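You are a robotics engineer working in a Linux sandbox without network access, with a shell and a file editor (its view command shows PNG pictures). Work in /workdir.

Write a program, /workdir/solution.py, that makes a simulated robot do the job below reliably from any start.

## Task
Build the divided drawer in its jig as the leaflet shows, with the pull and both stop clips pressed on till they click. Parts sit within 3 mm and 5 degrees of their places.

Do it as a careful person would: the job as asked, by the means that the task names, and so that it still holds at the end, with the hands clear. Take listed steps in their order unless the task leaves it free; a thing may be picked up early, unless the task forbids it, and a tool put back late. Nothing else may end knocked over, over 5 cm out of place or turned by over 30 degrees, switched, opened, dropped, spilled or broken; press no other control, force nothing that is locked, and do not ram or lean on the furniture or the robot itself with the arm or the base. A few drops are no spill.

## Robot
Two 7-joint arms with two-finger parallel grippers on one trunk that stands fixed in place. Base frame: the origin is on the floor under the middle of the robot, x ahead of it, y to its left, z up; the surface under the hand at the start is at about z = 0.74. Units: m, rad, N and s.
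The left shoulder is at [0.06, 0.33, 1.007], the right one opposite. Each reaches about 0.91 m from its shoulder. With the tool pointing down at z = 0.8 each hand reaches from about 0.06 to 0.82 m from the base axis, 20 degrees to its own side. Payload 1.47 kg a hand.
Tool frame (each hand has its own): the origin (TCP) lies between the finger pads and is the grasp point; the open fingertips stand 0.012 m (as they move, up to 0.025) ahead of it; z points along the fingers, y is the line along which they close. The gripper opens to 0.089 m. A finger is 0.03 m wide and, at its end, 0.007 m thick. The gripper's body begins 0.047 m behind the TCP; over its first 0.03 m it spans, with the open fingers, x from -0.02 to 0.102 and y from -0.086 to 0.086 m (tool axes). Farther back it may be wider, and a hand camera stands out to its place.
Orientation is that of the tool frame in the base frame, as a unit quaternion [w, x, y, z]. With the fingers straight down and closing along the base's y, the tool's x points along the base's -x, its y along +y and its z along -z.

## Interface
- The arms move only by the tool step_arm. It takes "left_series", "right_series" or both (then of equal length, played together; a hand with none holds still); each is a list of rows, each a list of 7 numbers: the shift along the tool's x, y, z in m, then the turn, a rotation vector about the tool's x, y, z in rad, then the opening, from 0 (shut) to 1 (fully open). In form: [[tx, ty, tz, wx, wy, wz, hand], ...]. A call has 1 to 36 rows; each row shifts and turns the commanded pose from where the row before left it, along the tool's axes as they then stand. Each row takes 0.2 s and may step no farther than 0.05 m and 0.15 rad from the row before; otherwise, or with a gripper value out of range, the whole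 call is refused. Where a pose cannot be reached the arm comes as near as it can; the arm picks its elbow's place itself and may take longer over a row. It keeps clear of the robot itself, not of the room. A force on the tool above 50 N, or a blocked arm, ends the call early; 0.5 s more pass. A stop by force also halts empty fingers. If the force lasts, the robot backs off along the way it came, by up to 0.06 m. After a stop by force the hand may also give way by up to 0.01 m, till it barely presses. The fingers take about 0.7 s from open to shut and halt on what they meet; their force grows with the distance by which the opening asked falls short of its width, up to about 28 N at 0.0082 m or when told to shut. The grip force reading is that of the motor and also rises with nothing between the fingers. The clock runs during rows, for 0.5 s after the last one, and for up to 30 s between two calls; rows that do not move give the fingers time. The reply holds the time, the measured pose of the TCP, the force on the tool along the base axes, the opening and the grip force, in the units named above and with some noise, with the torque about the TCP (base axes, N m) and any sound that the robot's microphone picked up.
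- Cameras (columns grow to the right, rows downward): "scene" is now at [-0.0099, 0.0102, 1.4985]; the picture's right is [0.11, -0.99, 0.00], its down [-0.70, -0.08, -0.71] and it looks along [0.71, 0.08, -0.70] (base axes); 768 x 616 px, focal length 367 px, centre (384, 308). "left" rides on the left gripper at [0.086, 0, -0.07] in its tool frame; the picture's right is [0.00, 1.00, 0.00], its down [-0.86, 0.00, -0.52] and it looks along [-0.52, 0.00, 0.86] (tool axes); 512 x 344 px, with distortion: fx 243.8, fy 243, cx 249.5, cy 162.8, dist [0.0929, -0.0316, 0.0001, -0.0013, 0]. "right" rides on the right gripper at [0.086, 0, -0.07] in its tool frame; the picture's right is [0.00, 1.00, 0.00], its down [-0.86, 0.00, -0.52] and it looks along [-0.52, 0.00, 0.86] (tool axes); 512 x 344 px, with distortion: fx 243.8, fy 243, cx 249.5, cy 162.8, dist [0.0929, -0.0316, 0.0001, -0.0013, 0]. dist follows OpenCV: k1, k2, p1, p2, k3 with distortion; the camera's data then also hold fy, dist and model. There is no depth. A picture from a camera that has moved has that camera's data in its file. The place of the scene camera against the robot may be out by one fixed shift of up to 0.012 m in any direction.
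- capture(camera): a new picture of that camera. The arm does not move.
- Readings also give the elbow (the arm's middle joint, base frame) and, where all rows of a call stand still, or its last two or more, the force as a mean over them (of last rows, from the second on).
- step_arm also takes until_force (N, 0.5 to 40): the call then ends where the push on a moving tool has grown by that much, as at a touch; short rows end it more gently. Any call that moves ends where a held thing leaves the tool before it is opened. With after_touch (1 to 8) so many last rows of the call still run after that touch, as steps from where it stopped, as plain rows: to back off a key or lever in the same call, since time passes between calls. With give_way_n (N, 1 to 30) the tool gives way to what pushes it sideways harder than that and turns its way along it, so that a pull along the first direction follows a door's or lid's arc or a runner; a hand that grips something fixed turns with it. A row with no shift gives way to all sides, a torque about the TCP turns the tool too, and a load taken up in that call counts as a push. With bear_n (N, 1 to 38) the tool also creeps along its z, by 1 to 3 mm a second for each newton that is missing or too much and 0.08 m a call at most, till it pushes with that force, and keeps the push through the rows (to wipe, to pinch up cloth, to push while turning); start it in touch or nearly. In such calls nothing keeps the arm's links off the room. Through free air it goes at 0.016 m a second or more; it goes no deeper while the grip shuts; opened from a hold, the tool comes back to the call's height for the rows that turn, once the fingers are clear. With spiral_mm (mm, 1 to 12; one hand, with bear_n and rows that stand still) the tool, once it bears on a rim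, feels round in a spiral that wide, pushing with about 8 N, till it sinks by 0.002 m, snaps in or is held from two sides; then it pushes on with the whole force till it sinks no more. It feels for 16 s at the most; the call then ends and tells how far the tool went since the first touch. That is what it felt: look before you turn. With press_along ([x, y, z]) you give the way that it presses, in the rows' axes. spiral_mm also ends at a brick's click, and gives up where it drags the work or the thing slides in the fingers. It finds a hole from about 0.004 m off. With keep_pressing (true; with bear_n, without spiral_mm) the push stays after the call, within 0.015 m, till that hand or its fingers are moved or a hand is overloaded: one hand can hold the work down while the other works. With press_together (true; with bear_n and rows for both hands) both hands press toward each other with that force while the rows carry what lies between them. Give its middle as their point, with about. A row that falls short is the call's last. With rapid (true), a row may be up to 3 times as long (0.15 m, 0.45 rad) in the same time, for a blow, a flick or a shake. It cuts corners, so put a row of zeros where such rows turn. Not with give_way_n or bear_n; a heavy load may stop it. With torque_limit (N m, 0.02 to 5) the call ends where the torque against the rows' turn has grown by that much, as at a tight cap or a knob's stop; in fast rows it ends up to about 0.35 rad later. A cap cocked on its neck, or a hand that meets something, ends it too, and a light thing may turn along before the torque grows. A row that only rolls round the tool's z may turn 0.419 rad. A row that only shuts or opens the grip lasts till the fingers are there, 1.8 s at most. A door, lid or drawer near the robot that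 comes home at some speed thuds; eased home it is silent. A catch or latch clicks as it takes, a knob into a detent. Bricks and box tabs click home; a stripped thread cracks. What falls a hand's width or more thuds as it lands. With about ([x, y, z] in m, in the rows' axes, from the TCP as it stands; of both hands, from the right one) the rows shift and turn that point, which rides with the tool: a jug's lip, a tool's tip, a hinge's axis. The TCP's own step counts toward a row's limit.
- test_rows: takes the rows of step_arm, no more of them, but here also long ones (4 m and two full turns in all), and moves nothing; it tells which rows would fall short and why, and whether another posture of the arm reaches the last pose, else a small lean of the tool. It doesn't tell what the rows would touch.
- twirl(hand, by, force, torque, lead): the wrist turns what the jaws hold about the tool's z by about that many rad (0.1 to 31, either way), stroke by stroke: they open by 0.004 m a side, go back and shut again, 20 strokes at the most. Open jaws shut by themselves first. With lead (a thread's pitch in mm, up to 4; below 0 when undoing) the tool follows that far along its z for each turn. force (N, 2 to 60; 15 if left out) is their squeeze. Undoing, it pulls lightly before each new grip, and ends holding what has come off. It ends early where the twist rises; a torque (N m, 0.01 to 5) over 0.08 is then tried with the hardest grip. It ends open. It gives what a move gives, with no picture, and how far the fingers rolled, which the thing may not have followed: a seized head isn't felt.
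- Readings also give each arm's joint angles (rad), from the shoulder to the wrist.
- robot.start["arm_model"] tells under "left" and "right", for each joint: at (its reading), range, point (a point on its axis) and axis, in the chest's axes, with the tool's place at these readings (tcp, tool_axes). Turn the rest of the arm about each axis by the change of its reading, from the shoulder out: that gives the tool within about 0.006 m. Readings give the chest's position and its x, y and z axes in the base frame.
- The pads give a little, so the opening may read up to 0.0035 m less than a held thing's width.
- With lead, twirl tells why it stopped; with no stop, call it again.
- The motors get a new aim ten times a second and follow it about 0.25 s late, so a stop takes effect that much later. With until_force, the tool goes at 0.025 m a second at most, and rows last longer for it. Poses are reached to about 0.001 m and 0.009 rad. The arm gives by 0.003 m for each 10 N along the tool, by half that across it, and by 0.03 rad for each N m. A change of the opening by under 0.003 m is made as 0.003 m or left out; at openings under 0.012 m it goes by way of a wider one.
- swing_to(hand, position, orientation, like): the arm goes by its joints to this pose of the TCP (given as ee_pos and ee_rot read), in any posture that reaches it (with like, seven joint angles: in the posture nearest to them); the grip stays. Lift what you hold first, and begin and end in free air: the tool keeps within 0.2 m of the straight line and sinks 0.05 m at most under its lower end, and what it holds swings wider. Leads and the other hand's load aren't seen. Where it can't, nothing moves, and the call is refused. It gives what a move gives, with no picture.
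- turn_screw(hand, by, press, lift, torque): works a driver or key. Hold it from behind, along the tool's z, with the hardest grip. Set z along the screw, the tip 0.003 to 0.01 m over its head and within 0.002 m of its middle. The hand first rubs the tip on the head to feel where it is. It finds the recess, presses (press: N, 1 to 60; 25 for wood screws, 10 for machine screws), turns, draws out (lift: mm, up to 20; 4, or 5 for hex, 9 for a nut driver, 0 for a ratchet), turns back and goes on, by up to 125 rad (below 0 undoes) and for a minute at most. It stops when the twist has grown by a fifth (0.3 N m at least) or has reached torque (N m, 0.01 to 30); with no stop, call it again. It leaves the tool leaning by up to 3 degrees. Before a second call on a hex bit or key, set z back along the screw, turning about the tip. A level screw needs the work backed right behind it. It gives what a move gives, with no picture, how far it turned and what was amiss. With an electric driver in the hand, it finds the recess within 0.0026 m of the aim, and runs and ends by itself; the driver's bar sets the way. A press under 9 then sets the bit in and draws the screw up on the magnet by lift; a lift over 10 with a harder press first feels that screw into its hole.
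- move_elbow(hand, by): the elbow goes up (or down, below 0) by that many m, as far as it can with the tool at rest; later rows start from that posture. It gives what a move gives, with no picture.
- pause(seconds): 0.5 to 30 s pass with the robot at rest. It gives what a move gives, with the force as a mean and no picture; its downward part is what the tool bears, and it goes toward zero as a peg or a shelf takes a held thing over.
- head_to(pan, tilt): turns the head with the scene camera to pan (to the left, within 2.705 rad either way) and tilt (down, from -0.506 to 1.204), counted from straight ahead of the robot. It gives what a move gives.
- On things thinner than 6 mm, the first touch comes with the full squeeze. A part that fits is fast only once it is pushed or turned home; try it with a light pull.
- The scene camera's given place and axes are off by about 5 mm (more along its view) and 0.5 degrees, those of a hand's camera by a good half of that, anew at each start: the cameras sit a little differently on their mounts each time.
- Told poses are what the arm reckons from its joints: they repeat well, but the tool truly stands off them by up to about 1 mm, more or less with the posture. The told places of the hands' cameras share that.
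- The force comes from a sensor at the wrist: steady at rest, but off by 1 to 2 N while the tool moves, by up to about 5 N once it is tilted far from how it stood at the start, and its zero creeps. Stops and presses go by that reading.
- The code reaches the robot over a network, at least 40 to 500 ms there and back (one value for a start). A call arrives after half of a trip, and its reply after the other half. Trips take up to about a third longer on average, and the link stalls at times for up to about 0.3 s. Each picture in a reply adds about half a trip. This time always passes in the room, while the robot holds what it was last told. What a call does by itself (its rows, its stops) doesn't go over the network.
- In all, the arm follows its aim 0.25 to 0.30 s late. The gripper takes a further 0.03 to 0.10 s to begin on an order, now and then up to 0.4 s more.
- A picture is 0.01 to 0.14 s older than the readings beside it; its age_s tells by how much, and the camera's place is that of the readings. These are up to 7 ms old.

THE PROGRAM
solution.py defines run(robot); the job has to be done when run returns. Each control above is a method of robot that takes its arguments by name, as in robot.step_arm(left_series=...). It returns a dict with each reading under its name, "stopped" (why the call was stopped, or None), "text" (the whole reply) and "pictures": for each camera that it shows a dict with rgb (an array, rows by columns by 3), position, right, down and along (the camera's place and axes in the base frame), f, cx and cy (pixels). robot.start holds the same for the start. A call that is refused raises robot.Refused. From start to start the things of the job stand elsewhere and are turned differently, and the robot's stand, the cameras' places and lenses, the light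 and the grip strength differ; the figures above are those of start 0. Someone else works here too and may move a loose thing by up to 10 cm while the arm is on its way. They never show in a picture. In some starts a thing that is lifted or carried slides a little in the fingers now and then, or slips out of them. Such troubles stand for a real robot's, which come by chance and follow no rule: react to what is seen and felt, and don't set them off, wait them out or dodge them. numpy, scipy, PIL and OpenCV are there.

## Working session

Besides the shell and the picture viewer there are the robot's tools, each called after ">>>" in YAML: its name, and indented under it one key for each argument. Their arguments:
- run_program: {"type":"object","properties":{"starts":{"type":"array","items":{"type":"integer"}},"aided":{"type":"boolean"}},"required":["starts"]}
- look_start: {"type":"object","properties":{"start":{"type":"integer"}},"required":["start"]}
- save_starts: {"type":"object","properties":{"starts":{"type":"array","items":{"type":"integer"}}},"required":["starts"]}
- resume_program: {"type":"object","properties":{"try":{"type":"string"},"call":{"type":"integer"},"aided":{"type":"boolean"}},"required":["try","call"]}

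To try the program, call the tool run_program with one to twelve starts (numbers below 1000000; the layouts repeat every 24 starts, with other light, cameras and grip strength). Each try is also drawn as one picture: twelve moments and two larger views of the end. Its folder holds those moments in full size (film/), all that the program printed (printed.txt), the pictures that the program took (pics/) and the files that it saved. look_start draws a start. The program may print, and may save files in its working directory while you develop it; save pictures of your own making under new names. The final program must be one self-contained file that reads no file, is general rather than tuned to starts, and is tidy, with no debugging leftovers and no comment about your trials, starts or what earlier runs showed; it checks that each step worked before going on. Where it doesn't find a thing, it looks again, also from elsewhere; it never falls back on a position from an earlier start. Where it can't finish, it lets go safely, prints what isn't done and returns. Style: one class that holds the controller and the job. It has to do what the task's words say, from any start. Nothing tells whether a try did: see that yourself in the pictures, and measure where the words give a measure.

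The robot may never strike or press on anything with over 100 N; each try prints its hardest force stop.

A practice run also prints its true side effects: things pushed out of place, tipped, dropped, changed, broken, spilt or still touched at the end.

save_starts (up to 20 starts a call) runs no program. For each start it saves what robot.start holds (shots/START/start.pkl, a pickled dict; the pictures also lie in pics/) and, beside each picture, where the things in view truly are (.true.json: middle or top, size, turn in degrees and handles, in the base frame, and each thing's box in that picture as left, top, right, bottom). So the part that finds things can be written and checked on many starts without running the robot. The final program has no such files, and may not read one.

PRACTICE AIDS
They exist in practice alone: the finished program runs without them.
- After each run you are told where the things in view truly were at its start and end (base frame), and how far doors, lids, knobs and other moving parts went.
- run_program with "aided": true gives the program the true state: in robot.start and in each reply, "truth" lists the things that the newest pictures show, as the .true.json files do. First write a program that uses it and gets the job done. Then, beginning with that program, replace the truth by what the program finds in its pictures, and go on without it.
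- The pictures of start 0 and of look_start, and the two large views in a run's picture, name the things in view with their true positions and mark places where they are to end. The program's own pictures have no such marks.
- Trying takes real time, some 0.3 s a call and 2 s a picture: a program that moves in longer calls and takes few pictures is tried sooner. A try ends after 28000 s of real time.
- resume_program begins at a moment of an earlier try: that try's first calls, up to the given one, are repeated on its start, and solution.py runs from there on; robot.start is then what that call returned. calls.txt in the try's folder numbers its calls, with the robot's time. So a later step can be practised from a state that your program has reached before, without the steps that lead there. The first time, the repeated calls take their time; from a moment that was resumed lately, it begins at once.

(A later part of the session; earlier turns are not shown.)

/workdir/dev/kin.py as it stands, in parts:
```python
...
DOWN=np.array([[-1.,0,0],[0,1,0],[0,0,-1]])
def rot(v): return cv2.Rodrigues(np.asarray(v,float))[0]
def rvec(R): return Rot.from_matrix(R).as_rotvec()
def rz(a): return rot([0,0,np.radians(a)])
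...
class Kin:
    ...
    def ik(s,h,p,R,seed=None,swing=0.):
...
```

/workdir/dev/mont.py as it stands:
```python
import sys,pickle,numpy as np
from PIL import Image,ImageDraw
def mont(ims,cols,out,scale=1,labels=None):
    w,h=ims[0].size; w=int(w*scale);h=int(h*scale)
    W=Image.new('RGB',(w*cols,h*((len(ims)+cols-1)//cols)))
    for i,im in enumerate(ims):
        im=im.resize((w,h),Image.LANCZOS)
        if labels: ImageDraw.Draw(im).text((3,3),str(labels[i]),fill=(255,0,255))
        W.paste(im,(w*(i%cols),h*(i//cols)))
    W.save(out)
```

View /workdir/runs/008_start13/film.png

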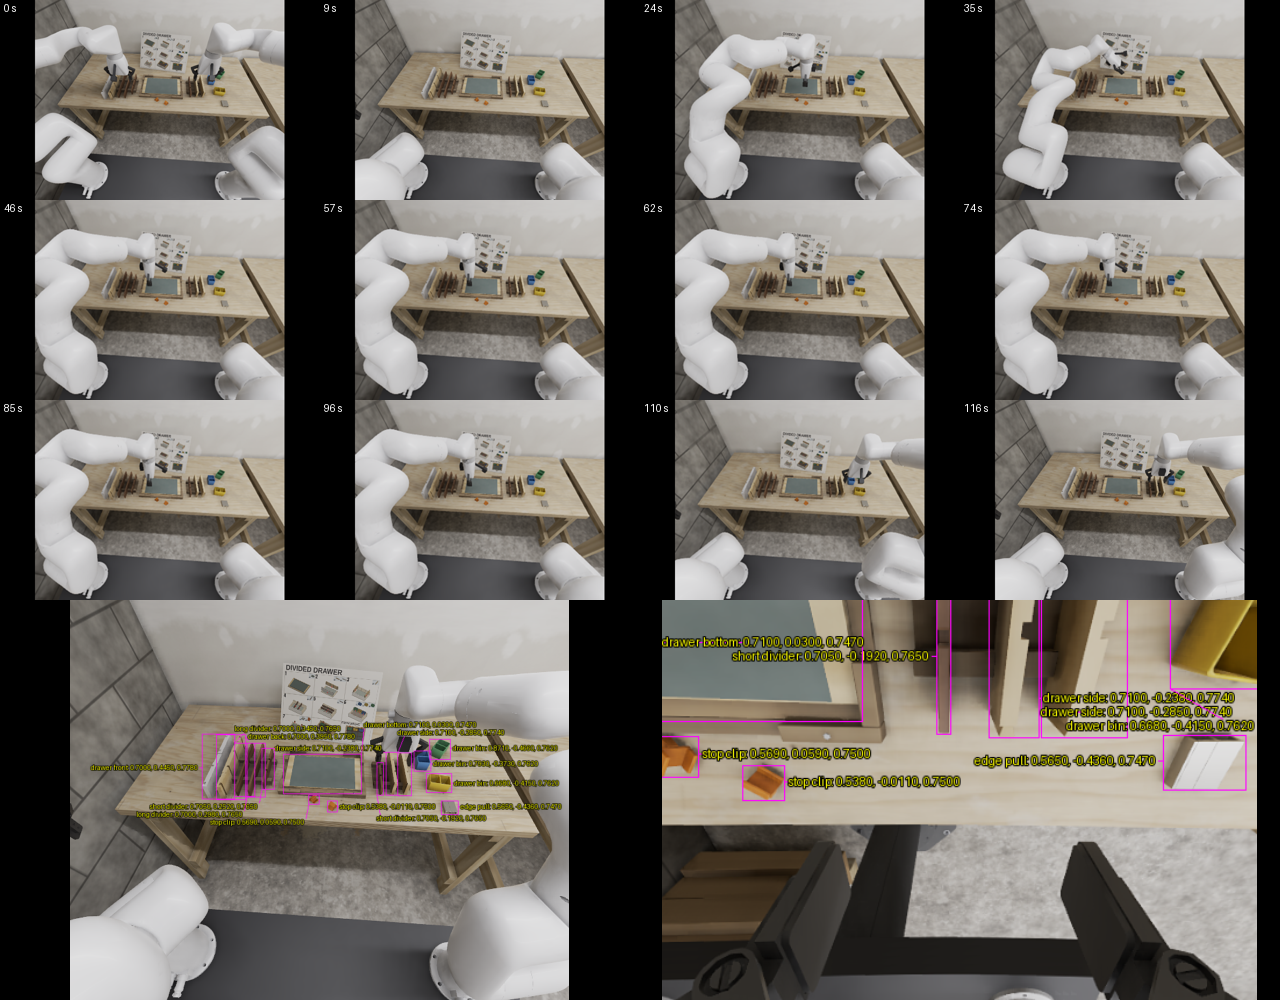

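```bash
cd /workdir; cat > dev/core.py <<'EOF'
from kin import *
class Core(Kin):
    def __init__(s,robot):
        Kin.__init__(s,robot.start) if 'arm_model' in robot.start else None
        s.robot=robot; s.now=robot.start
        s.aim={h:s.pose(h) for h in('left','right')}
        s.opening={h:s.now[h+'_grip_width'] for h in('left','right')}
        s.pics=[]
    def pose(s,h):
        w,x,y,z=s.now[h+'_ee_rot']; return np.array(s.now[h+'_ee_pos']),Rot.from_quat([x,y,z,w]).as_matrix()
    def force(s,h): return np.array(s.now.get(h+'_mean force',s.now[h+'_ft_force'])),np.array(s.now[h+'_ft_torque'])
    def swing(s,h,p,R):
        p=np.array(p,float);q,e,_=s.ik(h,p,R)
        x,y,z,w=Rot.from_matrix(R).as_quat()
        s.now=s.robot.swing_to(hand=h,position=p.tolist(),orientation=[w,x,y,z],like=q.tolist())
        s.aim[h]=(p,R)
        if s.now['stopped']: print('SWING STOP',s.now['stopped']); s.aim[h]=s.pose(h)
    def glide(s,h,p=None,R=None,w=None,step=0.02,turn=0.1,rest=2,**kw):
        p0,R0=s.aim[h]; p=p0 if p is None else np.array(p,float); R=R0 if R is None else R
        if w is not None: s.opening[h]=w
        g=float(np.clip(s.opening[h]/0.0888,0,1))
        rv=rvec(R0.T@R); n=int(np.ceil(max(np.linalg.norm(p-p0)/step,np.linalg.norm(rv)/turn,1e-6)-1e-9))
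        rows=[[*((R0@rot(rv*i/n)).T@(p-p0)/n).tolist(),*(rv/n).tolist(),g] for i in range(n)]+[[0]*6+[g]]*rest
        for i in range(0,len(rows),36):
            s.now=s.robot.step_arm(**{h+'_series':rows[i:i+36]},**kw)
            if s.now['stopped']:
                s.aim[h]=s.pose(h); return s.now['stopped']
        s.aim[h]=(p,R)
    def settle(s,h,p,R,n=3):
        for i in range(n):
            p1,R1=s.pose(h); dp=np.round((p-p1)*1000*0.92)/1000; dr=np.round(rvec(R@R1.T)/0.00873*0.92)*0.00873
            if not(dp.any() or dr.any()):break
            s.glide(h,s.aim[h][0]+dp,rot(dr)@s.aim[h][1])
    def cap(s,h,tag=''):
        p=s.robot.capture(camera=h)['pictures'][h]; s.pics.append(dict(p,tag=tag,cam=h,pose=None if h=='scene' else s.pose(h),w=None if h=='scene' else s.now[h+'_grip_width'])); return p
    def save(s): pickle.dump(s.pics,open('pics.pkl','wb'))
    def say(s,h,tag,p=None,R=None):
        p1,R1=s.pose(h);F,T=s.force(h)
        if p is None:p,R=s.aim[h]
        extra=[l for l in s.now['text'].split('\n') if not l.startswith(('left_','right_','time','chest','head'))]
        print(tag,'t%.0f'%s.now['time'],'d',np.round((p1-p)*1e3,1),'r',np.round(rvec(R1@R.T)*1e3).astype(int),'F',np.round(F,1),'T',T,'w%.1f'%(s.now[h+'_grip_width']*1e3),*extra)
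EOF
cat > solution.py <<'EOF'
import sys; sys.path.insert(0,'/workdir/dev')
from core import *
def run(robot):
    np.set_printoptions(precision=3,suppress=True,linewidth=170)
    s=Core(robot); J=np.array([0.41,-0.02,0]); h='left'
    s.swing('right',(0.2,-.55,1.05),rz(160)@DOWN)
    for name,y,x,Rg,Rp in(('back',.365,.097,rz(180)@DOWN,rz(90)@DOWN),('front',.415,-.097,rz(180)@DOWN,rz(90)@DOWN)):
        g=J+[-.01,y,0.812]
        s.swing(h,g+[0,0,.08],Rg); s.glide(h,w=0.034,rest=3); s.settle(h,g+[0,0,.08],Rg); s.cap(h,name+' above')
        s.glide(h,s.aim[h][0]-[0,0,.08]); s.say(h,'down',g,Rg); s.cap(h,name+' around')
        s.glide(h,w=0,rest=4); s.say(h,'shut',g,Rg); s.cap(h,name+' shut')
        s.glide(h,s.aim[h][0]+[0,0,.03],step=0.005); s.say(h,'lift',g,Rg)
        s.glide(h,s.aim[h][0]+[0,0,.08]); s.say(h,'lift',g,Rg); s.cap(h,name+' lifted')
        t=J+[x,0,0.813]
        s.swing(h,t+[0,0,.11],Rp); s.say(h,'swung',t,Rp)
        s.glide(h,t+[0,0,.02]); s.settle(h,t+[0,0,.02],Rp); s.say(h,'over',t,Rp); s.cap(h,name+' over')
        offs=[(0,0),(0,1),(0,2),(0,-1),(0,-2),(1,0),(2,0),(-1,0),(-2,0),(0,0)] if name=='back' else [(0,0)]
        for k,(dx,dy) in enumerate(offs):
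            o=np.array([dx,dy,0])/1000
            s.glide(h,t+o+[0,0,.02],Rp); s.settle(h,t+o+[0,0,.02],Rp); s.say(h,f'  at {dx} {dy}',t,Rp)
            s.glide(h,s.aim[h][0]-[0,0,.024],step=0.001,rest=0,until_force=3); s.say(h,f'probe {dx} {dy}',t,Rp)
            if k<len(offs)-1: s.glide(h,np.r_[s.aim[h][0][:2],t[2]+.02],step=0.01,rest=0)
        s.cap(h,name+' in')
        s.glide(h,w=0.034,rest=4); s.say(h,'open',t,Rp); s.cap(h,name+' open')
        s.glide(h,s.aim[h][0]+[0,0,.1]); s.cap(h,name+' done')
    s.swing('left',(0.2,.55,1.05),rz(200)@DOWN)
    s.save()
EOF
```

```text
(no output)
```

>>> run_program:
  starts: [1]
  aided: true

```text
start 1: the program ran to its end; ended at 150 s after 83 calls; force stops 0; side effects: none; picture: runs/009_start1/film.png
truly, at the start (base frame, m): drawer front middle [0.4, 0.395, 0.778], turned 0.0 degrees; drawer back middle [0.4, 0.345, 0.778], turned 0.0 degrees; drawer side middle [0.41, -0.288, 0.774], turned 0.0 degrees; short divider middle [0.405, 0.202, 0.765], turned 0.0 degrees; long divider middle [0.4, 0.295, 0.765], turned 0.0 degrees; drawer side middle [0.41, -0.335, 0.774], turned 0.0 degrees; short divider middle [0.405, -0.242, 0.765], turned 0.0 degrees; long divider middle [0.4, 0.248, 0.765], turned 0.0 degrees; drawer bin middle [0.685, -0.263, 0.762], turned 40.0 degrees; drawer bin middle [0.463, -0.533, 0.762], turned 75.0 degrees; drawer bin middle [0.382, -0.467, 0.762], turned 94.0 degrees; stop clip middle [0.232, -0.114, 0.75], turned 96.0 degrees; stop clip middle [0.689, -0.428, 0.75], turned 151.0 degrees; edge pull middle [0.24, -0.463, 0.747], turned 143.0 degrees; drawer leaflet middle [0.681, 0.079, 0.873], turned -90.0 degrees; drawer bottom middle [0.41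, -0.02, 0.747], turned -90.0 degrees
truly, at the end (base frame, m): drawer front middle [0.313, -0.02, 0.781], turned -90.0 degrees; drawer back middle [0.507, -0.02, 0.781], turned -90.0 degrees; drawer side middle [0.41, -0.288, 0.774], turned 0.0 degrees; short divider middle [0.405, 0.202, 0.765], turned 0.0 degrees; long divider middle [0.4, 0.295, 0.765], turned 0.0 degrees; drawer side middle [0.41, -0.335, 0.774], turned 0.0 degrees; short divider middle [0.405, -0.242, 0.765], turned 0.0 degrees; long divider middle [0.4, 0.248, 0.765], turned 0.0 degrees; drawer bin middle [0.685, -0.263, 0.762], turned 40.0 degrees; drawer bin middle [0.463, -0.533, 0.762], turned 75.0 degrees; drawer bin middle [0.382, -0.467, 0.762], turned 94.0 degrees; stop clip middle [0.232, -0.114, 0.75], turned 96.0 degrees; stop clip middle [0.689, -0.428, 0.75], turned 151.0 degrees; edge pull middle [0.24, -0.463, 0.747], turned 143.0 degrees
  0.06 -0.01] w15.8 left joints allow a turn about the tool's z of: [2.793, -4.538]
probe -2 0 t95 d [-1.6  0.2  6.4] r [ 0  3 -3] F [ 0.7  0.1 -1.9] T [ 0.02 -0.01 -0.01] w15.8 left joints allow a turn about the tool's z of: [2.793, -4.538] stopped in row 17 (left hand): the force on the tool changed by as much as was asked; the commanded pose now lies on the row's line, as far along as the tool got
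  at 0 0 t99 d [-0.4 -0.1 20. ] r [-1  1  0] F [ 0.2  0.2 -2. ] T [-0.02  0.03  0.  ] w15.8 left joints allow a turn about the tool's z of: [2.793, -4.538]
probe 0 0 t104 d [-0.4  0.2  1.7] r [0 3 0] F [ 0.4  0.3 -1.7] T [-0.05  0.04 -0.01] w15.8 left joints allow a turn about the tool's z of: [2.793, -4.538] stopped in row 21 (left hand): the force on the tool changed by as much as was asked; the commanded pose now lies on the row's line, as far along as the tool got
open t107 d [-0.2  0.   1.9] r [-1  1  0] F [ 0.4  0.4 -0.2] T [-0.06  0.07 -0.01] w34.3 left joints allow a turn about the tool's z of: [2.793, -4.538]
down t121 d [ 0.1  0.4 -0.2] r [ 0 -4 -2] F [ 0.4  0.1 -0.2] T [-0.01  0.01 -0.01] w34.3 left joints allow a turn about the tool's z of: [2.967, -3.316]
shut t124 d [0.  0.4 0. ] r [ 0 -4 -2] F [-0.  -0.1  0.3] T [0.02 0.07 0.  ] w15.8 left joints allow a turn about the tool's z of: [2.967, -3.316]
lift t127 d [ 0.1  0.1 30. ] r [ 0 -4 -2] F [ 0.1  0.  -1.8] T [0. 0. 0.] w15.8 left joints allow a turn about the tool's z of: [2.967, -3.316]
lift t129 d [  0.    0.3 110.4] r [ 0 -4 -2] F [-0.1  0.1 -1.6] T [ 0.03  0.01 -0.01] w15.8 left joints allow a turn about the tool's z of: [3.665, -4.189]
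swung t132 d [ -0.5  -0.1 109.6] r [-1 -4  0] F [ 0.3  0.2 -2.1] T [-0.01  0.05 -0.01] w15.8
over t134 d [-0.4 -0.3 20. ] r [-1 -1  1] F [ 0.5 -0.  -2.1] T [0.01 0.04 0.  ] w15.8 left joints allow a turn about the tool's z of: [2.443, -3.665]
  at 0 0 t136 d [-0.3 -0.3 20.2] r [-1 -1  1] F [ 0.4  0.  -1.8] T [0.01 0.03 0.  ] w15.8 left joints allow a turn about the tool's z of: [2.443, -3.665]
probe 0 0 t141 d [-0.5 -0.1  2.4] r [-4 -1  0] F [ 0.2  0.4 -1.6] T [-0.07  0.01 -0.07] w15.8 left joints allow a turn about the tool's z of: [2.443, -3.665] stopped in row 21 (left hand): the force on the tool changed by as much as was asked; the commanded pose now lies on the row's line, as far along as the tool got
open t143 d [-0.2 -0.1  2.1] r [-1 -1  0] F [ 0.1  0.4 -0.1] T [-0.04  0.01 -0.01] w34.3 left joints allow a turn about the tool's z of: [2.443, -3.665]
```

```bash
cd /workdir; cat $(ls -d runs/* | tail -1)/printed.txt | cut -c1-330
```

```text
down t12 d [-0.3 -0.3 -0.3] r [-2 -2 -4] F [0.1 0.1 0. ] T [ 0.   -0.01  0.  ] w34.3 left joints allow a turn about the tool's z of: [3.142, -3.142]
shut t14 d [-0.3 -0.3 -0.2] r [-2 -2 -4] F [-0.3 -0.1  0.6] T [0.08 0.11 0.01] w15.8 left joints allow a turn about the tool's z of: [3.142, -3.142]
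lift t17 d [ 0.4  0.  30.4] r [-2 -2 -4] F [-0.2 -0.1 -2.3] T [ 0.03 -0.03  0.01] w15.8 left joints allow a turn about the tool's z of: [3.142, -3.84]
lift t20 d [  0.1  -0.1 110.1] r [-2 -2 -4] F [-0.1  0.2 -1.7] T [-0.01  0.01  0.  ] w15.8 left joints allow a turn about the tool's z of: [3.84, -4.014]
swung t22 d [  0.1  -0.7 109.4] r [0 3 1] F [ 0.4 -0.3 -2. ] T [0.03 0.04 0.  ] w15.8
over t24 d [-0.4 -0.3 19.8] r [-1 -1  3] F [ 0.  0. -2.] T [-0.02  0.03  0.  ] w15.8 left joints allow a turn about the tool's z of: [2.793, -4.538]
  at 0 0 t26 d [-0.4 -0.3 20. ] r [-1 -1  3] F [ 0.   0.2 -1.9] T [-0.05  0.02  0.01] w15.8 left joints allow a turn about the tool's z of: [2.793, -4.538]
probe 0 0 t31 d [-0.3  0.2  1.8] r [-1 -1  3] F [ 0.2 -0.1 -2.2] T [0.02 0.05 0.  ] w15.8 left joints allow a turn about the tool's z of: [2.793, -4.538] stopped in row 21 (left hand): the force on the tool changed by as much as was asked; the commanded pose now lies on the row's line, as far along as the tool got
  at 0 1 t38 d [-0.2  0.8 20.1] r [-1 -1  4] F [ 0.  -0.  -2.1] T [0. 0. 0.] w15.8 left joints allow a turn about the tool's z of: [2.793, -4.538]
probe 0 1 t42 d [-0.3  0.4  6.6] r [3 0 6] F [ 0.2 -1.5 -2.6] T [-0.06  0.03 -0.16] w15.8 left joints allow a turn about the tool's z of: [2.793, -4.538] stopped in row 16 (left hand): the force on the tool changed by as much as was asked; the commanded pose now lies on the row's line, as far along as the tool got
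  at 0 2 t47 d [-0.1  1.8 19.8] r [3 0 1] F [ 0.  -0.2 -1.9] T [0.03 0.01 0.  ] w15.8 left joints allow a turn about the tool's z of: [2.793, -4.538]
probe 0 2 t50 d [-0.4  1.3 13.3] r [10 -1  1] F [ 0.2 -0.3 -1.7] T [0.03 0.02 0.  ] w15.8 left joints allow a turn about the tool's z of: [2.793, -4.538] stopped in row 10 (left hand): the force on the tool changed by as much as was asked; the commanded pose now lies on the row's line, as far along as the tool got
  at 0 -1 t55 d [-0.2 -0.7 20.5] r [3 0 3] F [ 0.1 -0.  -2. ] T [-0.01  0.01  0.  ] w15.8 left joints allow a turn about the tool's z of: [2.793, -4.538]
probe 0 -1 t58 d [ 0.1 -0.7 14.4] r [3 0 0] F [ 0.4  0.  -2.1] T [ 0.02  0.07 -0.01] w15.8 left joints allow a turn about the tool's z of: [2.793, -4.538] stopped in row 9 (left hand): the force on the tool changed by as much as was asked; the commanded pose now lies on the row's line, as far along as the tool got
  at 0 -2 t62 d [-0.1 -1.6 19.9] r [3 0 0] F [-0.  -0.1 -1.9] T [-0.02 -0.02 -0.01] w15.8 left joints allow a turn about the tool's z of: [2.793, -4.538]
probe 0 -2 t64 d [ 0.2 -1.3 14.8] r [3 0 0] F [-0.2  0.6 -1.4] T [-0.03  0.05 -0.06] w15.8 left joints allow a turn about the tool's z of: [2.793, -4.538] stopped in row 8 (left hand): the force on the tool changed by as much as was asked; the commanded pose now lies on the row's line, as far along as the tool got
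  at 1 0 t69 d [ 0.9  0.1 19.9] r [3 0 1] F [ 0.2  0.  -2. ] T [-0.01  0.03 -0.01] w15.8 left joints allow a turn about the tool's z of: [2.793, -4.538]
probe 1 0 t71 d [ 0.4 -0.2 14.4] r [3 0 0] F [-0.2  0.2 -1.7] T [-0.06  0.02 -0.04] w15.8 left joints allow a turn about the tool's z of: [2.793, -4.538] stopped in row 8 (left hand): the force on the tool changed by as much as was asked; the commanded pose now lies on the row's line, as far along as the tool got
  at 2 0 t75 d [ 2.2 -0.1 20. ] r [3 0 0] F [ 0.  -0.2 -1.9] T [ 0.02  0.01 -0.01] w15.8 left joints allow a turn about the tool's z of: [2.793, -4.538]
probe 2 0 t77 d [ 2.2 -0.5 15.8] r [0 3 0] F [ 0.1 -0.2 -1.5] T [0.02 0.03 0.  ] w15.8 left joints allow a turn about the tool's z of: [2.793, -4.538] stopped in row 7 (left hand): the force on the tool changed by as much as was asked; the commanded pose now lies on the row's line, as far along as the tool got
  at -1 0 t83 d [-1.1 -0.4 20. ] r [0 3 0] F [ 0.  -0.  -1.9] T [ 0.    0.02 -0.01] w15.8 left joints allow a turn about the tool's z of: [2.793, -4.538]
probe -1 0 t88 d [-0.8  0.1  1.6] r [ 0  3 -3] F [ 0.6  0.1 -2.4] T [-0.02  0.01 -0.06] w15.8 left joints allow a turn about the tool's z of: [2.793, -4.538] stopped in row 22 (left hand): the force on the tool changed by as much as was asked; the commanded pose now lies on the row's line, as far along as the tool got
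  at -2 0 t91 d [-1.5  0.2 20.3] r [0 3 0] F [ 0.2  0.1 -2.1] T [-0.02  0.06 -0.01] w15.8 left joints allow a turn about the tool's z of: [2.793, -4.538]
probe -2 0 t95 d [-1.6  0.2  6.4] r [ 0  3 -3] F [ 0.7  0.1 -1.9] T [ 0.02 -0.01 -0.01] w15.8 left joints allow a turn about the tool's z of: [2.793, -4.538] stopped in row 17 (left hand): the force on the tool changed by as much as was asked; the commanded pose now lies on the row's line, as far along as the tool got
  at 0 0 t99 d [-0.4 -0.1 20. ] r [-1  1  0] F [ 0.2  0.2 -2. ] T [-0.02  0.03  0.  ] w15.8 left joints allow a turn about the tool's z of: [2.793, -4.538]
probe 0 0 t104 d [-0.4  0.2  1.7] r [0 3 0] F [ 0.4  0.3 -1.7] T [-0.05  0.04 -0.01] w15.8 left joints allow a turn about the tool's z of: [2.793, -4.538] stopped in row 21 (left hand): the force on the tool changed by as much as was asked; the commanded pose now lies on the row's line, as far along as the tool got
open t107 d [-0.2  0.   1.9] r [-1  1  0] F [ 0.4  0.4 -0.2] T [-0.06  0.07 -0.01] w34.3 left joints allow a turn about the tool's z of: [2.793, -4.538]
down t121 d [ 0.1  0.4 -0.2] r [ 0 -4 -2] F [ 0.4  0.1 -0.2] T [-0.01  0.01 -0.01] w34.3 left joints allow a turn about the tool's z of: [2.967, -3.316]
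shut t124 d [0.  0.4 0. ] r [ 0 -4 -2] F [-0.  -0.1  0.3] T [0.02 0.07 0.  ] w15.8 left joints allow a turn about the tool's z of: [2.967, -3.316]
lift t127 d [ 0.1  0.1 30. ] r [ 0 -4 -2] F [ 0.1  0.  -1.8] T [0. 0. 0.] w15.8 left joints allow a turn about the tool's z of: [2.967, -3.316]
lift t129 d [  0.    0.3 110.4] r [ 0 -4 -2] F [-0.1  0.1 -1.6] T [ 0.03  0.01 -0.01] w15.8 left joints allow a turn about the tool's z of: [3.665, -4.189]
swung t132 d [ -0.5  -0.1 109.6] r [-1 -4  0] F [ 0.3  0.2 -2.1] T [-0.01  0.05 -0.01] w15.8
over t134 d [-0.4 -0.3 20. ] r [-1 -1  1] F [ 0.5 -0.  -2.1] T [0.01 0.04 0.  ] w15.8 left joints allow a turn about the tool's z of: [2.443, -3.665]
  at 0 0 t136 d [-0.3 -0.3 20.2] r [-1 -1  1] F [ 0.4  0.  -1.8] T [0.01 0.03 0.  ] w15.8 left joints allow a turn about the tool's z of: [2.443, -3.665]
probe 0 0 t141 d [-0.5 -0.1  2.4] r [-4 -1  0] F [ 0.2  0.4 -1.6] T [-0.07  0.01 -0.07] w15.8 left joints allow a turn about the tool's z of: [2.443, -3.665] stopped in row 21 (left hand): the force on the tool changed by as much as was asked; the commanded pose now lies on the row's line, as far along as the tool got
open t143 d [-0.2 -0.1  2.1] r [-1 -1  0] F [ 0.1  0.4 -0.1] T [-0.04  0.01 -0.01] w34.3 left joints allow a turn about the tool's z of: [2.443, -3.665]
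```

```bash
cd /workdir; cat > dev/m.py <<'EOF'
import sys,glob; sys.path.insert(0,'/workdir/dev')
from mont import *
d=sorted(glob.glob('/workdir/runs/%03d_*'%int(sys.argv[1])))[0]
p=pickle.load(open(d+'/pics.pkl','rb'))
idx=[int(a) for a in sys.argv[2].split(',')] if len(sys.argv)>2 and sys.argv[2]!='all' else range(len(p))
cols=int(sys.argv[3]) if len(sys.argv)>3 else 3
sc=float(sys.argv[4]) if len(sys.argv)>4 else 1
mont([Image.fromarray(p[i]['rgb']).resize((512,344)) if p[i]['cam']=='scene' else Image.fromarray(p[i]['rgb']) for i in idx],cols,'/workdir/dev/a.png',sc,[f'{i} '+p[i]['tag'] for i in idx])
print(len(p))
EOF
python3 dev/m.py 9 0,1,2,3,4,5,7,12,15; tail -3 runs/009_start1/calls.txt
```

```text
16
81 146.2 s step_arm
82 146.6 s capture
83 149.9 s swing_to
```

View /workdir/dev/a.png

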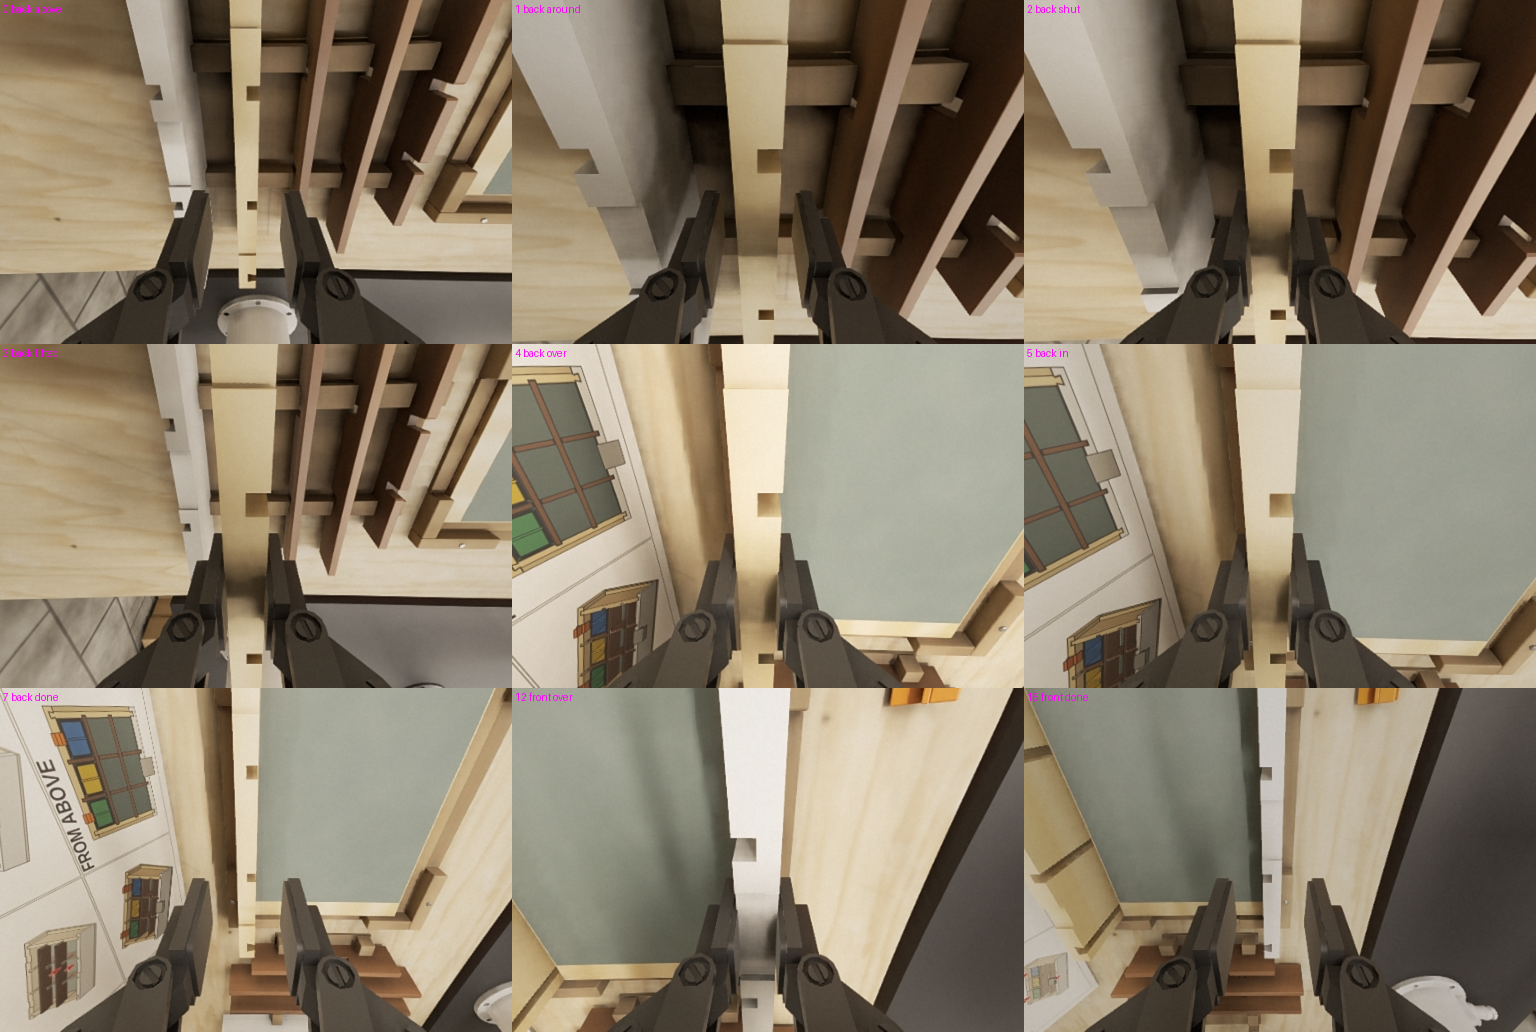

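```bash
cd /workdir; python3 - <<'EOF'
import re
s=open('dev/core.py').read()
s=s.replace("def __init__(s,robot):\n        Kin.__init__(s,robot.start) if 'arm_model' in robot.start else None","def __init__(s,robot,st=None):\n        Kin.__init__(s,robot.start if 'arm_model' in robot.start else pickle.load(open(f'/workdir/shots/{st}/start.pkl','rb')))")
s=s.replace("extra=[l for l in s.now['text'].split('\\n') if not l.startswith(('left_','right_','time','chest','head'))]","extra=[l.split(':')[0][:22] if l.startswith('stopped') and 'as much as was asked' in l else l for l in s.now['text'].split('\\n') if not l.startswith(('left_','right_','time','chest','head','left joints','right joints'))]")
open('dev/core.py','w').write(s)
EOF
cat > solution.py <<'EOF'
import sys; sys.path.insert(0,'/workdir/dev')
from core import *
def run(robot):
    np.set_printoptions(precision=3,suppress=True,linewidth=170)
    s=Core(robot,1); J=np.array([0.41,-0.02,0]); h='right'
    for name,y,yp,Rg,Rp in(('lside',-.268,.134,rz(180)@DOWN,rz(180)@DOWN),('rside',-.315,-.134,DOWN,rz(180)@DOWN)):
        g=J+[0,y,0.805]
        s.swing(h,g+[0,0,.08],Rg); s.glide(h,w=0.030,rest=3); s.settle(h,g+[0,0,.08],Rg); s.cap(h,name+' above')
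        s.glide(h,s.aim[h][0]-[0,0,.08]); s.say(h,'down',g,Rg)
        s.glide(h,w=0,rest=4); s.say(h,'shut',g,Rg); s.cap(h,name+' shut')
        s.glide(h,s.aim[h][0]+[0,0,.03],step=0.005)
        s.glide(h,s.aim[h][0]+[0,0,.08]); s.say(h,'lift',g,Rg)
        t=J+[0,yp,0.815]
        s.swing(h,t+[0,0,.11],Rp)
        H=0.066
        s.glide(h,t+[0,0,H]); s.settle(h,t+[0,0,H],Rp); s.say(h,'over',t,Rp); s.cap(h,name+' over')
        offs=[(0,0),(0,1),(0,-1),(1,0),(-1,0),(1,1),(-1,-1),(1,-1),(-1,1)]
        good=None
        for k,(dx,dy) in enumerate(offs):
            o=np.array([dx,dy,0])/1000
            s.glide(h,t+o+[0,0,H],Rp); s.settle(h,t+o+[0,0,H],Rp); s.say(h,f'  at {dx} {dy}',t,Rp)
            st=s.glide(h,s.aim[h][0]-[0,0,.012],step=0.001,rest=0,until_force=3); s.say(h,f'probe {dx} {dy}',t,Rp)
            if not st: good=o
            if good is not None and name=='rside':break
            s.glide(h,np.r_[s.aim[h][0][:2],t[2]+H],step=0.01,rest=0)
        if good is None: break
        if name=='lside':
            s.glide(h,t+good+[0,0,H],Rp); s.settle(h,t+good+[0,0,H],Rp)
            st=s.glide(h,s.aim[h][0]-[0,0,.012],step=0.001,rest=0,until_force=3); s.say(h,'again',t,Rp)
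            if st: break
        for k in range(6):
            st=s.glide(h,s.aim[h][0]-[0,0,.0105],step=0.002,rest=0,until_force=12); s.say(h,'push',t,Rp)
            if st:break
        s.cap(h,name+' in')
        s.glide(h,w=0.034,rest=4); s.say(h,'open',t,Rp)
        s.glide(h,s.aim[h][0]+[0,0,.1]); s.cap(h,name+' done')
    s.save()
EOF
```

```text
(no output)
```

>>> resume_program:
  try: "009_start1"
  call: 83
  aided: true

```text
start 1: the program ran to its end; ended at 307 s after 84 calls; force stops 0; side effects: none; picture: runs/010_start1/film.png
truly, at the start (base frame, m): drawer front middle [0.4, 0.395, 0.778], turned 0.0 degrees; drawer back middle [0.4, 0.345, 0.778], turned 0.0 degrees; drawer side middle [0.41, -0.288, 0.774], turned 0.0 degrees; short divider middle [0.405, 0.202, 0.765], turned 0.0 degrees; long divider middle [0.4, 0.295, 0.765], turned 0.0 degrees; drawer side middle [0.41, -0.335, 0.774], turned 0.0 degrees; short divider middle [0.405, -0.242, 0.765], turned 0.0 degrees; long divider middle [0.4, 0.248, 0.765], turned 0.0 degrees; drawer bin middle [0.685, -0.263, 0.762], turned 40.0 degrees; drawer bin middle [0.463, -0.533, 0.762], turned 75.0 degrees; drawer bin middle [0.382, -0.467, 0.762], turned 94.0 degrees; stop clip middle [0.232, -0.114, 0.75], turned 96.0 degrees; stop clip middle [0.689, -0.428, 0.75], turned 151.0 degrees; edge pull middle [0.24, -0.463, 0.747], turned 143.0 degrees; drawer leaflet middle [0.681, 0.079, 0.873], turned -90.0 degrees; drawer bottom middle [0.41, -0.02, 0.747], turned -90.0 degrees
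truly, at the end (base frame, m): drawer front middle [0.313, -0.02, 0.781], turned -90.0 degrees; drawer back middle [0.507, -0.02, 0.781], turned -90.0 degrees; drawer side middle [0.409, 0.115, 0.784], turned 0.0 degrees; short divider middle [0.405, 0.202, 0.765], turned 0.0 degrees; long divider middle [0.4, 0.295, 0.765], turned 0.0 degrees; drawer side middle [0.41, -0.154, 0.784], turned -180.0 degrees; short divider middle [0.405, -0.242, 0.765], turned 0.0 degrees; long divider middle [0.4, 0.248, 0.765], turned 0.0 degrees; drawer bin middle [0.685, -0.263, 0.762], turned 40.0 degrees; drawer bin middle [0.463, -0.533, 0.762], turned 75.0 degrees; drawer bin middle [0.382, -0.467, 0.762], turned 94.0 degrees; stop clip middle [0.232, -0.114, 0.75], turned 96.0 degrees; stop clip middle [0.689, -0.428, 0.75], turned 151.0 degrees; edge pull middle [0.24, -0.463, 0.747], turned 143.0 degrees; drawer bottom middle [0.41, -0.02, 0.747], turned -90.0 degrees; drawer leaflet middle [0.681, 0.079, 0.873], turned -90.0 degrees

  at 1 1 t217 d [ 0.8  0.6 65.6] r [ 0 -2  0] F [-0.4 -0.  -1. ] T [ 0.   -0.01  0.03] w11.9
probe 1 1 t220 d [ 0.9  0.8 54.1] r [ 0 -2  0] F [ 0.   0.  -0.8] T [0.   0.   0.01] w11.9
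  at -1 -1 t223 d [-1.1 -0.8 66.2] r [ 4 -4 -2] F [ 0.6  1.2 -0.7] T [ 0.1  -0.08 -0.01] w11.9
probe -1 -1 t226 d [-0.6 -0.9 53.3] r [ 0 -2  0] F [-0.1 -0.1 -0.9] T [ 0.01 -0.02  0.01] w11.9
  at 1 -1 t229 d [ 0.9 -0.7 65.7] r [ 0 -2 -2] F [-0.3  0.2 -0.9] T [ 0.01  0.02 -0.01] w11.9
probe 1 -1 t232 d [ 0.9 -0.8 54.1] r [ 0 -2  0] F [-0.3 -0.1 -0.8] T [0.03 0.02 0.  ] w11.9
  at -1 1 t235 d [-1.   0.6 66.1] r [-4 -2 -2] F [ 0.6 -1.3 -0.1] T [-0.13 -0.02  0.01] w11.9
probe -1 1 t238 d [-1.1  0.5 54. ] r [ 0 -2  0] F [ 0.5  0.2 -0.6] T [-0.05 -0.02  0.01] w11.9
again t244 d [-0.7  1.1 54.1] r [ 0 -4 -2] F [ 0.6  0.2 -0.6] T [-0.03 -0.01  0.02] w11.9
push t246 d [-0.7  1.  43.8] r [ 0 -4  0] F [ 0.9 -0.1 -0.6] T [0.   0.   0.02] w11.9
push t248 d [-0.8  0.9 33.2] r [ 0 -2  0] F [ 0.6  0.2 -0.8] T [-0.03 -0.04  0.02] w11.9
push t251 d [-0.5  0.9 23.5] r [ 0 -2 -2] F [ 0.6  0.1 -0.5] T [ 0.   -0.02  0.  ] w11.9
push t253 d [-0.4  1.1 16.2] r [ 0 -2  0] F [ 0.7 -2.1  5. ] T [-0.07  0.12  0.07] w11.9
push t255 d [-0.4  1.2 16.1] r [ 0 -2 -2] F [ 0.5 -0.8  1.5] T [-0.06  0.15  0.07] w11.9 stopped in row 6 (righ
open t257 d [-0.7  1.4 16.1] r [ 0 -2 -2] F [ 0.2 -0.   0.1] T [0.   0.03 0.02] w34.3
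down t268 d [0.5 0.4 0. ] r [0 0 0] F [ 0.3 -0.1 -0.1] T [0.   0.01 0.01] w30.4
shut t270 d [0.5 0.3 0.1] r [0 0 0] F [ 0.1 -0.1  0.4] T [0.02 0.08 0.02] w11.9
lift t275 d [ -0.2   0.2 110.6] r [0 0 0] F [-0.3 -0.  -0.6] T [0. 0. 0.] w11.9
over t284 d [-0.2  0.  66.3] r [4 2 0] F [-0.  -0.2 -0.8] T [0.02 0.   0.01] w11.9
  at 0 0 t286 d [-0.1  0.1 66.4] r [4 2 0] F [-0.  -0.2 -0.8] T [0.01 0.   0.  ] w11.9
probe 0 0 t289 d [-0.1  0.  54. ] r [4 2 0] F [ 0.1 -0.1 -0.7] T [0.01 0.   0.  ] w11.9
push t291 d [-0.1  0.  43.5] r [4 2 0] F [ 0.   0.  -0.9] T [-0.01 -0.01  0.  ] w11.9
push t293 d [ 0.   0.  33.2] r [4 2 0] F [ 0.   0.1 -0.6] T [-0.01 -0.01  0.01] w11.9
push t295 d [ 0.   0.  22.9] r [4 2 0] F [ 0.1  0.  -0.7] T [0.   0.01 0.  ] w11.9
push t297 d [ 0.3  0.  13. ] r [4 2 0] F [ 0.   0.1 -0.8] T [-0.01 -0.01  0.01] w11.9
push t299 d [-0.3  0.1  2.4] r [4 2 0] F [ 0.  -0.1 -0.8] T [0.   0.   0.01] w11.9
push t301 d [0.4 0.5 0. ] r [2 0 0] F [ 0.2  0.  -0.3] T [ 0.02 -0.02  0.02] w11.9 stopped in row 6 (righ
open t304 d [0.3 0.4 0. ] r [2 0 0] F [ 0.2 -0.1  0.2] T [0.   0.03 0.01] w34.0
```

```bash
cd /workdir; cat $(ls -d runs/* | tail -1)/printed.txt | cut -c1-250
```

```text
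down t157 d [-0.4 -0.4  0.3] r [-2  0  2] F [ 0.1  0.1 -0.3] T [-0.03  0.    0.01] w29.7
shut t159 d [-0.4 -0.4  0.4] r [-2  0  2] F [-0.   0.4  0.1] T [-0.02 -0.05  0.02] w11.9
lift t164 d [  0.4   0.2 110.4] r [-2  0  2] F [-0.3  0.1 -0.5] T [-0.02 -0.03  0.02] w11.9
over t174 d [-0.7  1.3 66. ] r [-2 -2 -2] F [-0.1 -1.8 -0.8] T [-0.03 -0.05 -0.01] w11.9
  at 0 0 t176 d [-0.3  0.2 66. ] r [ 0 -2  0] F [-0.2 -0.2 -1. ] T [ 0.02 -0.04  0.01] w11.9
probe 0 0 t180 d [-0.3  0.  53.4] r [ 0 -2  0] F [ 0.   0.1 -1. ] T [-0.02 -0.01  0.01] w11.9
  at 0 1 t187 d [-0.5  0.8 65.8] r [ 0 -2  0] F [-0.  -0.1 -0.7] T [ 0.01 -0.02  0.01] w11.9
probe 0 1 t190 d [-0.6  1.2 53.9] r [ 0 -2  0] F [ 0.2  0.  -0.7] T [ 0.   -0.02  0.02] w11.9
  at 0 -1 t193 d [-0.3 -0.6 65.8] r [ 4 -2  0] F [-0.2  1.2 -0.9] T [ 0.13 -0.02  0.02] w11.9
probe 0 -1 t196 d [ 0.1 -0.9 53.9] r [ 0 -2  0] F [-0.1  0.1 -0.5] T [-0.02  0.    0.01] w11.9
  at 1 0 t199 d [ 0.7  0.  65.9] r [ 0 -2  0] F [-0.2  0.  -1.1] T [-0.01  0.    0.01] w11.9
probe 1 0 t202 d [ 0.8  0.  54.2] r [ 0 -2  0] F [-0.3 -0.3 -0.8] T [0.02 0.01 0.01] w11.9
  at -1 0 t208 d [-1.3  0.  66.3] r [ 0 -2  0] F [ 0.4 -0.  -0.8] T [0.01 0.   0.01] w11.9
probe -1 0 t211 d [-0.9  0.2 53.8] r [ 0 -4 -2] F [ 0.8 -0.4 -0.8] T [ 0.01 -0.03  0.  ] w11.9
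  at 1 1 t217 d [ 0.8  0.6 65.6] r [ 0 -2  0] F [-0.4 -0.  -1. ] T [ 0.   -0.01  0.03] w11.9
probe 1 1 t220 d [ 0.9  0.8 54.1] r [ 0 -2  0] F [ 0.   0.  -0.8] T [0.   0.   0.01] w11.9
  at -1 -1 t223 d [-1.1 -0.8 66.2] r [ 4 -4 -2] F [ 0.6  1.2 -0.7] T [ 0.1  -0.08 -0.01] w11.9
probe -1 -1 t226 d [-0.6 -0.9 53.3] r [ 0 -2  0] F [-0.1 -0.1 -0.9] T [ 0.01 -0.02  0.01] w11.9
  at 1 -1 t229 d [ 0.9 -0.7 65.7] r [ 0 -2 -2] F [-0.3  0.2 -0.9] T [ 0.01  0.02 -0.01] w11.9
probe 1 -1 t232 d [ 0.9 -0.8 54.1] r [ 0 -2  0] F [-0.3 -0.1 -0.8] T [0.03 0.02 0.  ] w11.9
  at -1 1 t235 d [-1.   0.6 66.1] r [-4 -2 -2] F [ 0.6 -1.3 -0.1] T [-0.13 -0.02  0.01] w11.9
probe -1 1 t238 d [-1.1  0.5 54. ] r [ 0 -2  0] F [ 0.5  0.2 -0.6] T [-0.05 -0.02  0.01] w11.9
again t244 d [-0.7  1.1 54.1] r [ 0 -4 -2] F [ 0.6  0.2 -0.6] T [-0.03 -0.01  0.02] w11.9
push t246 d [-0.7  1.  43.8] r [ 0 -4  0] F [ 0.9 -0.1 -0.6] T [0.   0.   0.02] w11.9
push t248 d [-0.8  0.9 33.2] r [ 0 -2  0] F [ 0.6  0.2 -0.8] T [-0.03 -0.04  0.02] w11.9
push t251 d [-0.5  0.9 23.5] r [ 0 -2 -2] F [ 0.6  0.1 -0.5] T [ 0.   -0.02  0.  ] w11.9
push t253 d [-0.4  1.1 16.2] r [ 0 -2  0] F [ 0.7 -2.1  5. ] T [-0.07  0.12  0.07] w11.9
push t255 d [-0.4  1.2 16.1] r [ 0 -2 -2] F [ 0.5 -0.8  1.5] T [-0.06  0.15  0.07] w11.9 stopped in row 6 (righ
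open t257 d [-0.7  1.4 16.1] r [ 0 -2 -2] F [ 0.2 -0.   0.1] T [0.   0.03 0.02] w34.3
down t268 d [0.5 0.4 0. ] r [0 0 0] F [ 0.3 -0.1 -0.1] T [0.   0.01 0.01] w30.4
shut t270 d [0.5 0.3 0.1] r [0 0 0] F [ 0.1 -0.1  0.4] T [0.02 0.08 0.02] w11.9
lift t275 d [ -0.2   0.2 110.6] r [0 0 0] F [-0.3 -0.  -0.6] T [0. 0. 0.] w11.9
over t284 d [-0.2  0.  66.3] r [4 2 0] F [-0.  -0.2 -0.8] T [0.02 0.   0.01] w11.9
  at 0 0 t286 d [-0.1  0.1 66.4] r [4 2 0] F [-0.  -0.2 -0.8] T [0.01 0.   0.  ] w11.9
probe 0 0 t289 d [-0.1  0.  54. ] r [4 2 0] F [ 0.1 -0.1 -0.7] T [0.01 0.   0.  ] w11.9
push t291 d [-0.1  0.  43.5] r [4 2 0] F [ 0.   0.  -0.9] T [-0.01 -0.01  0.  ] w11.9
push t293 d [ 0.   0.  33.2] r [4 2 0] F [ 0.   0.1 -0.6] T [-0.01 -0.01  0.01] w11.9
push t295 d [ 0.   0.  22.9] r [4 2 0] F [ 0.1  0.  -0.7] T [0.   0.01 0.  ] w11.9
push t297 d [ 0.3  0.  13. ] r [4 2 0] F [ 0.   0.1 -0.8] T [-0.01 -0.01  0.01] w11.9
push t299 d [-0.3  0.1  2.4] r [4 2 0] F [ 0.  -0.1 -0.8] T [0.   0.   0.01] w11.9
push t301 d [0.4 0.5 0. ] r [2 0 0] F [ 0.2  0.  -0.3] T [ 0.02 -0.02  0.02] w11.9 stopped in row 6 (righ
open t304 d [0.3 0.4 0. ] r [2 0 0] F [ 0.2 -0.1  0.2] T [0.   0.03 0.01] w34.0
```

```bash
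cd /workdir; python3 dev/m.py 10 all; ls runs/010_start1/film | head -20; head -12 runs/010_start1/calls.txt
```

```text
10
00_0s.png
01_20s.png
02_42s.png
03_60s.png
04_77s.png
05_95s.png
06_124s.png
07_150s.png
08_180s.png
09_214s.png
10_268s.png
11_307s.png
1 3.4 s swing_to
2 7.4 s swing_to
3 9.4 s step_arm
4 9.8 s capture
5 12.0 s step_arm
6 12.3 s capture
7 14.5 s step_arm
8 14.8 s capture
9 17.4 s step_arm
10 19.5 s step_arm
11 19.8 s capture
12 22.0 s swing_to
```

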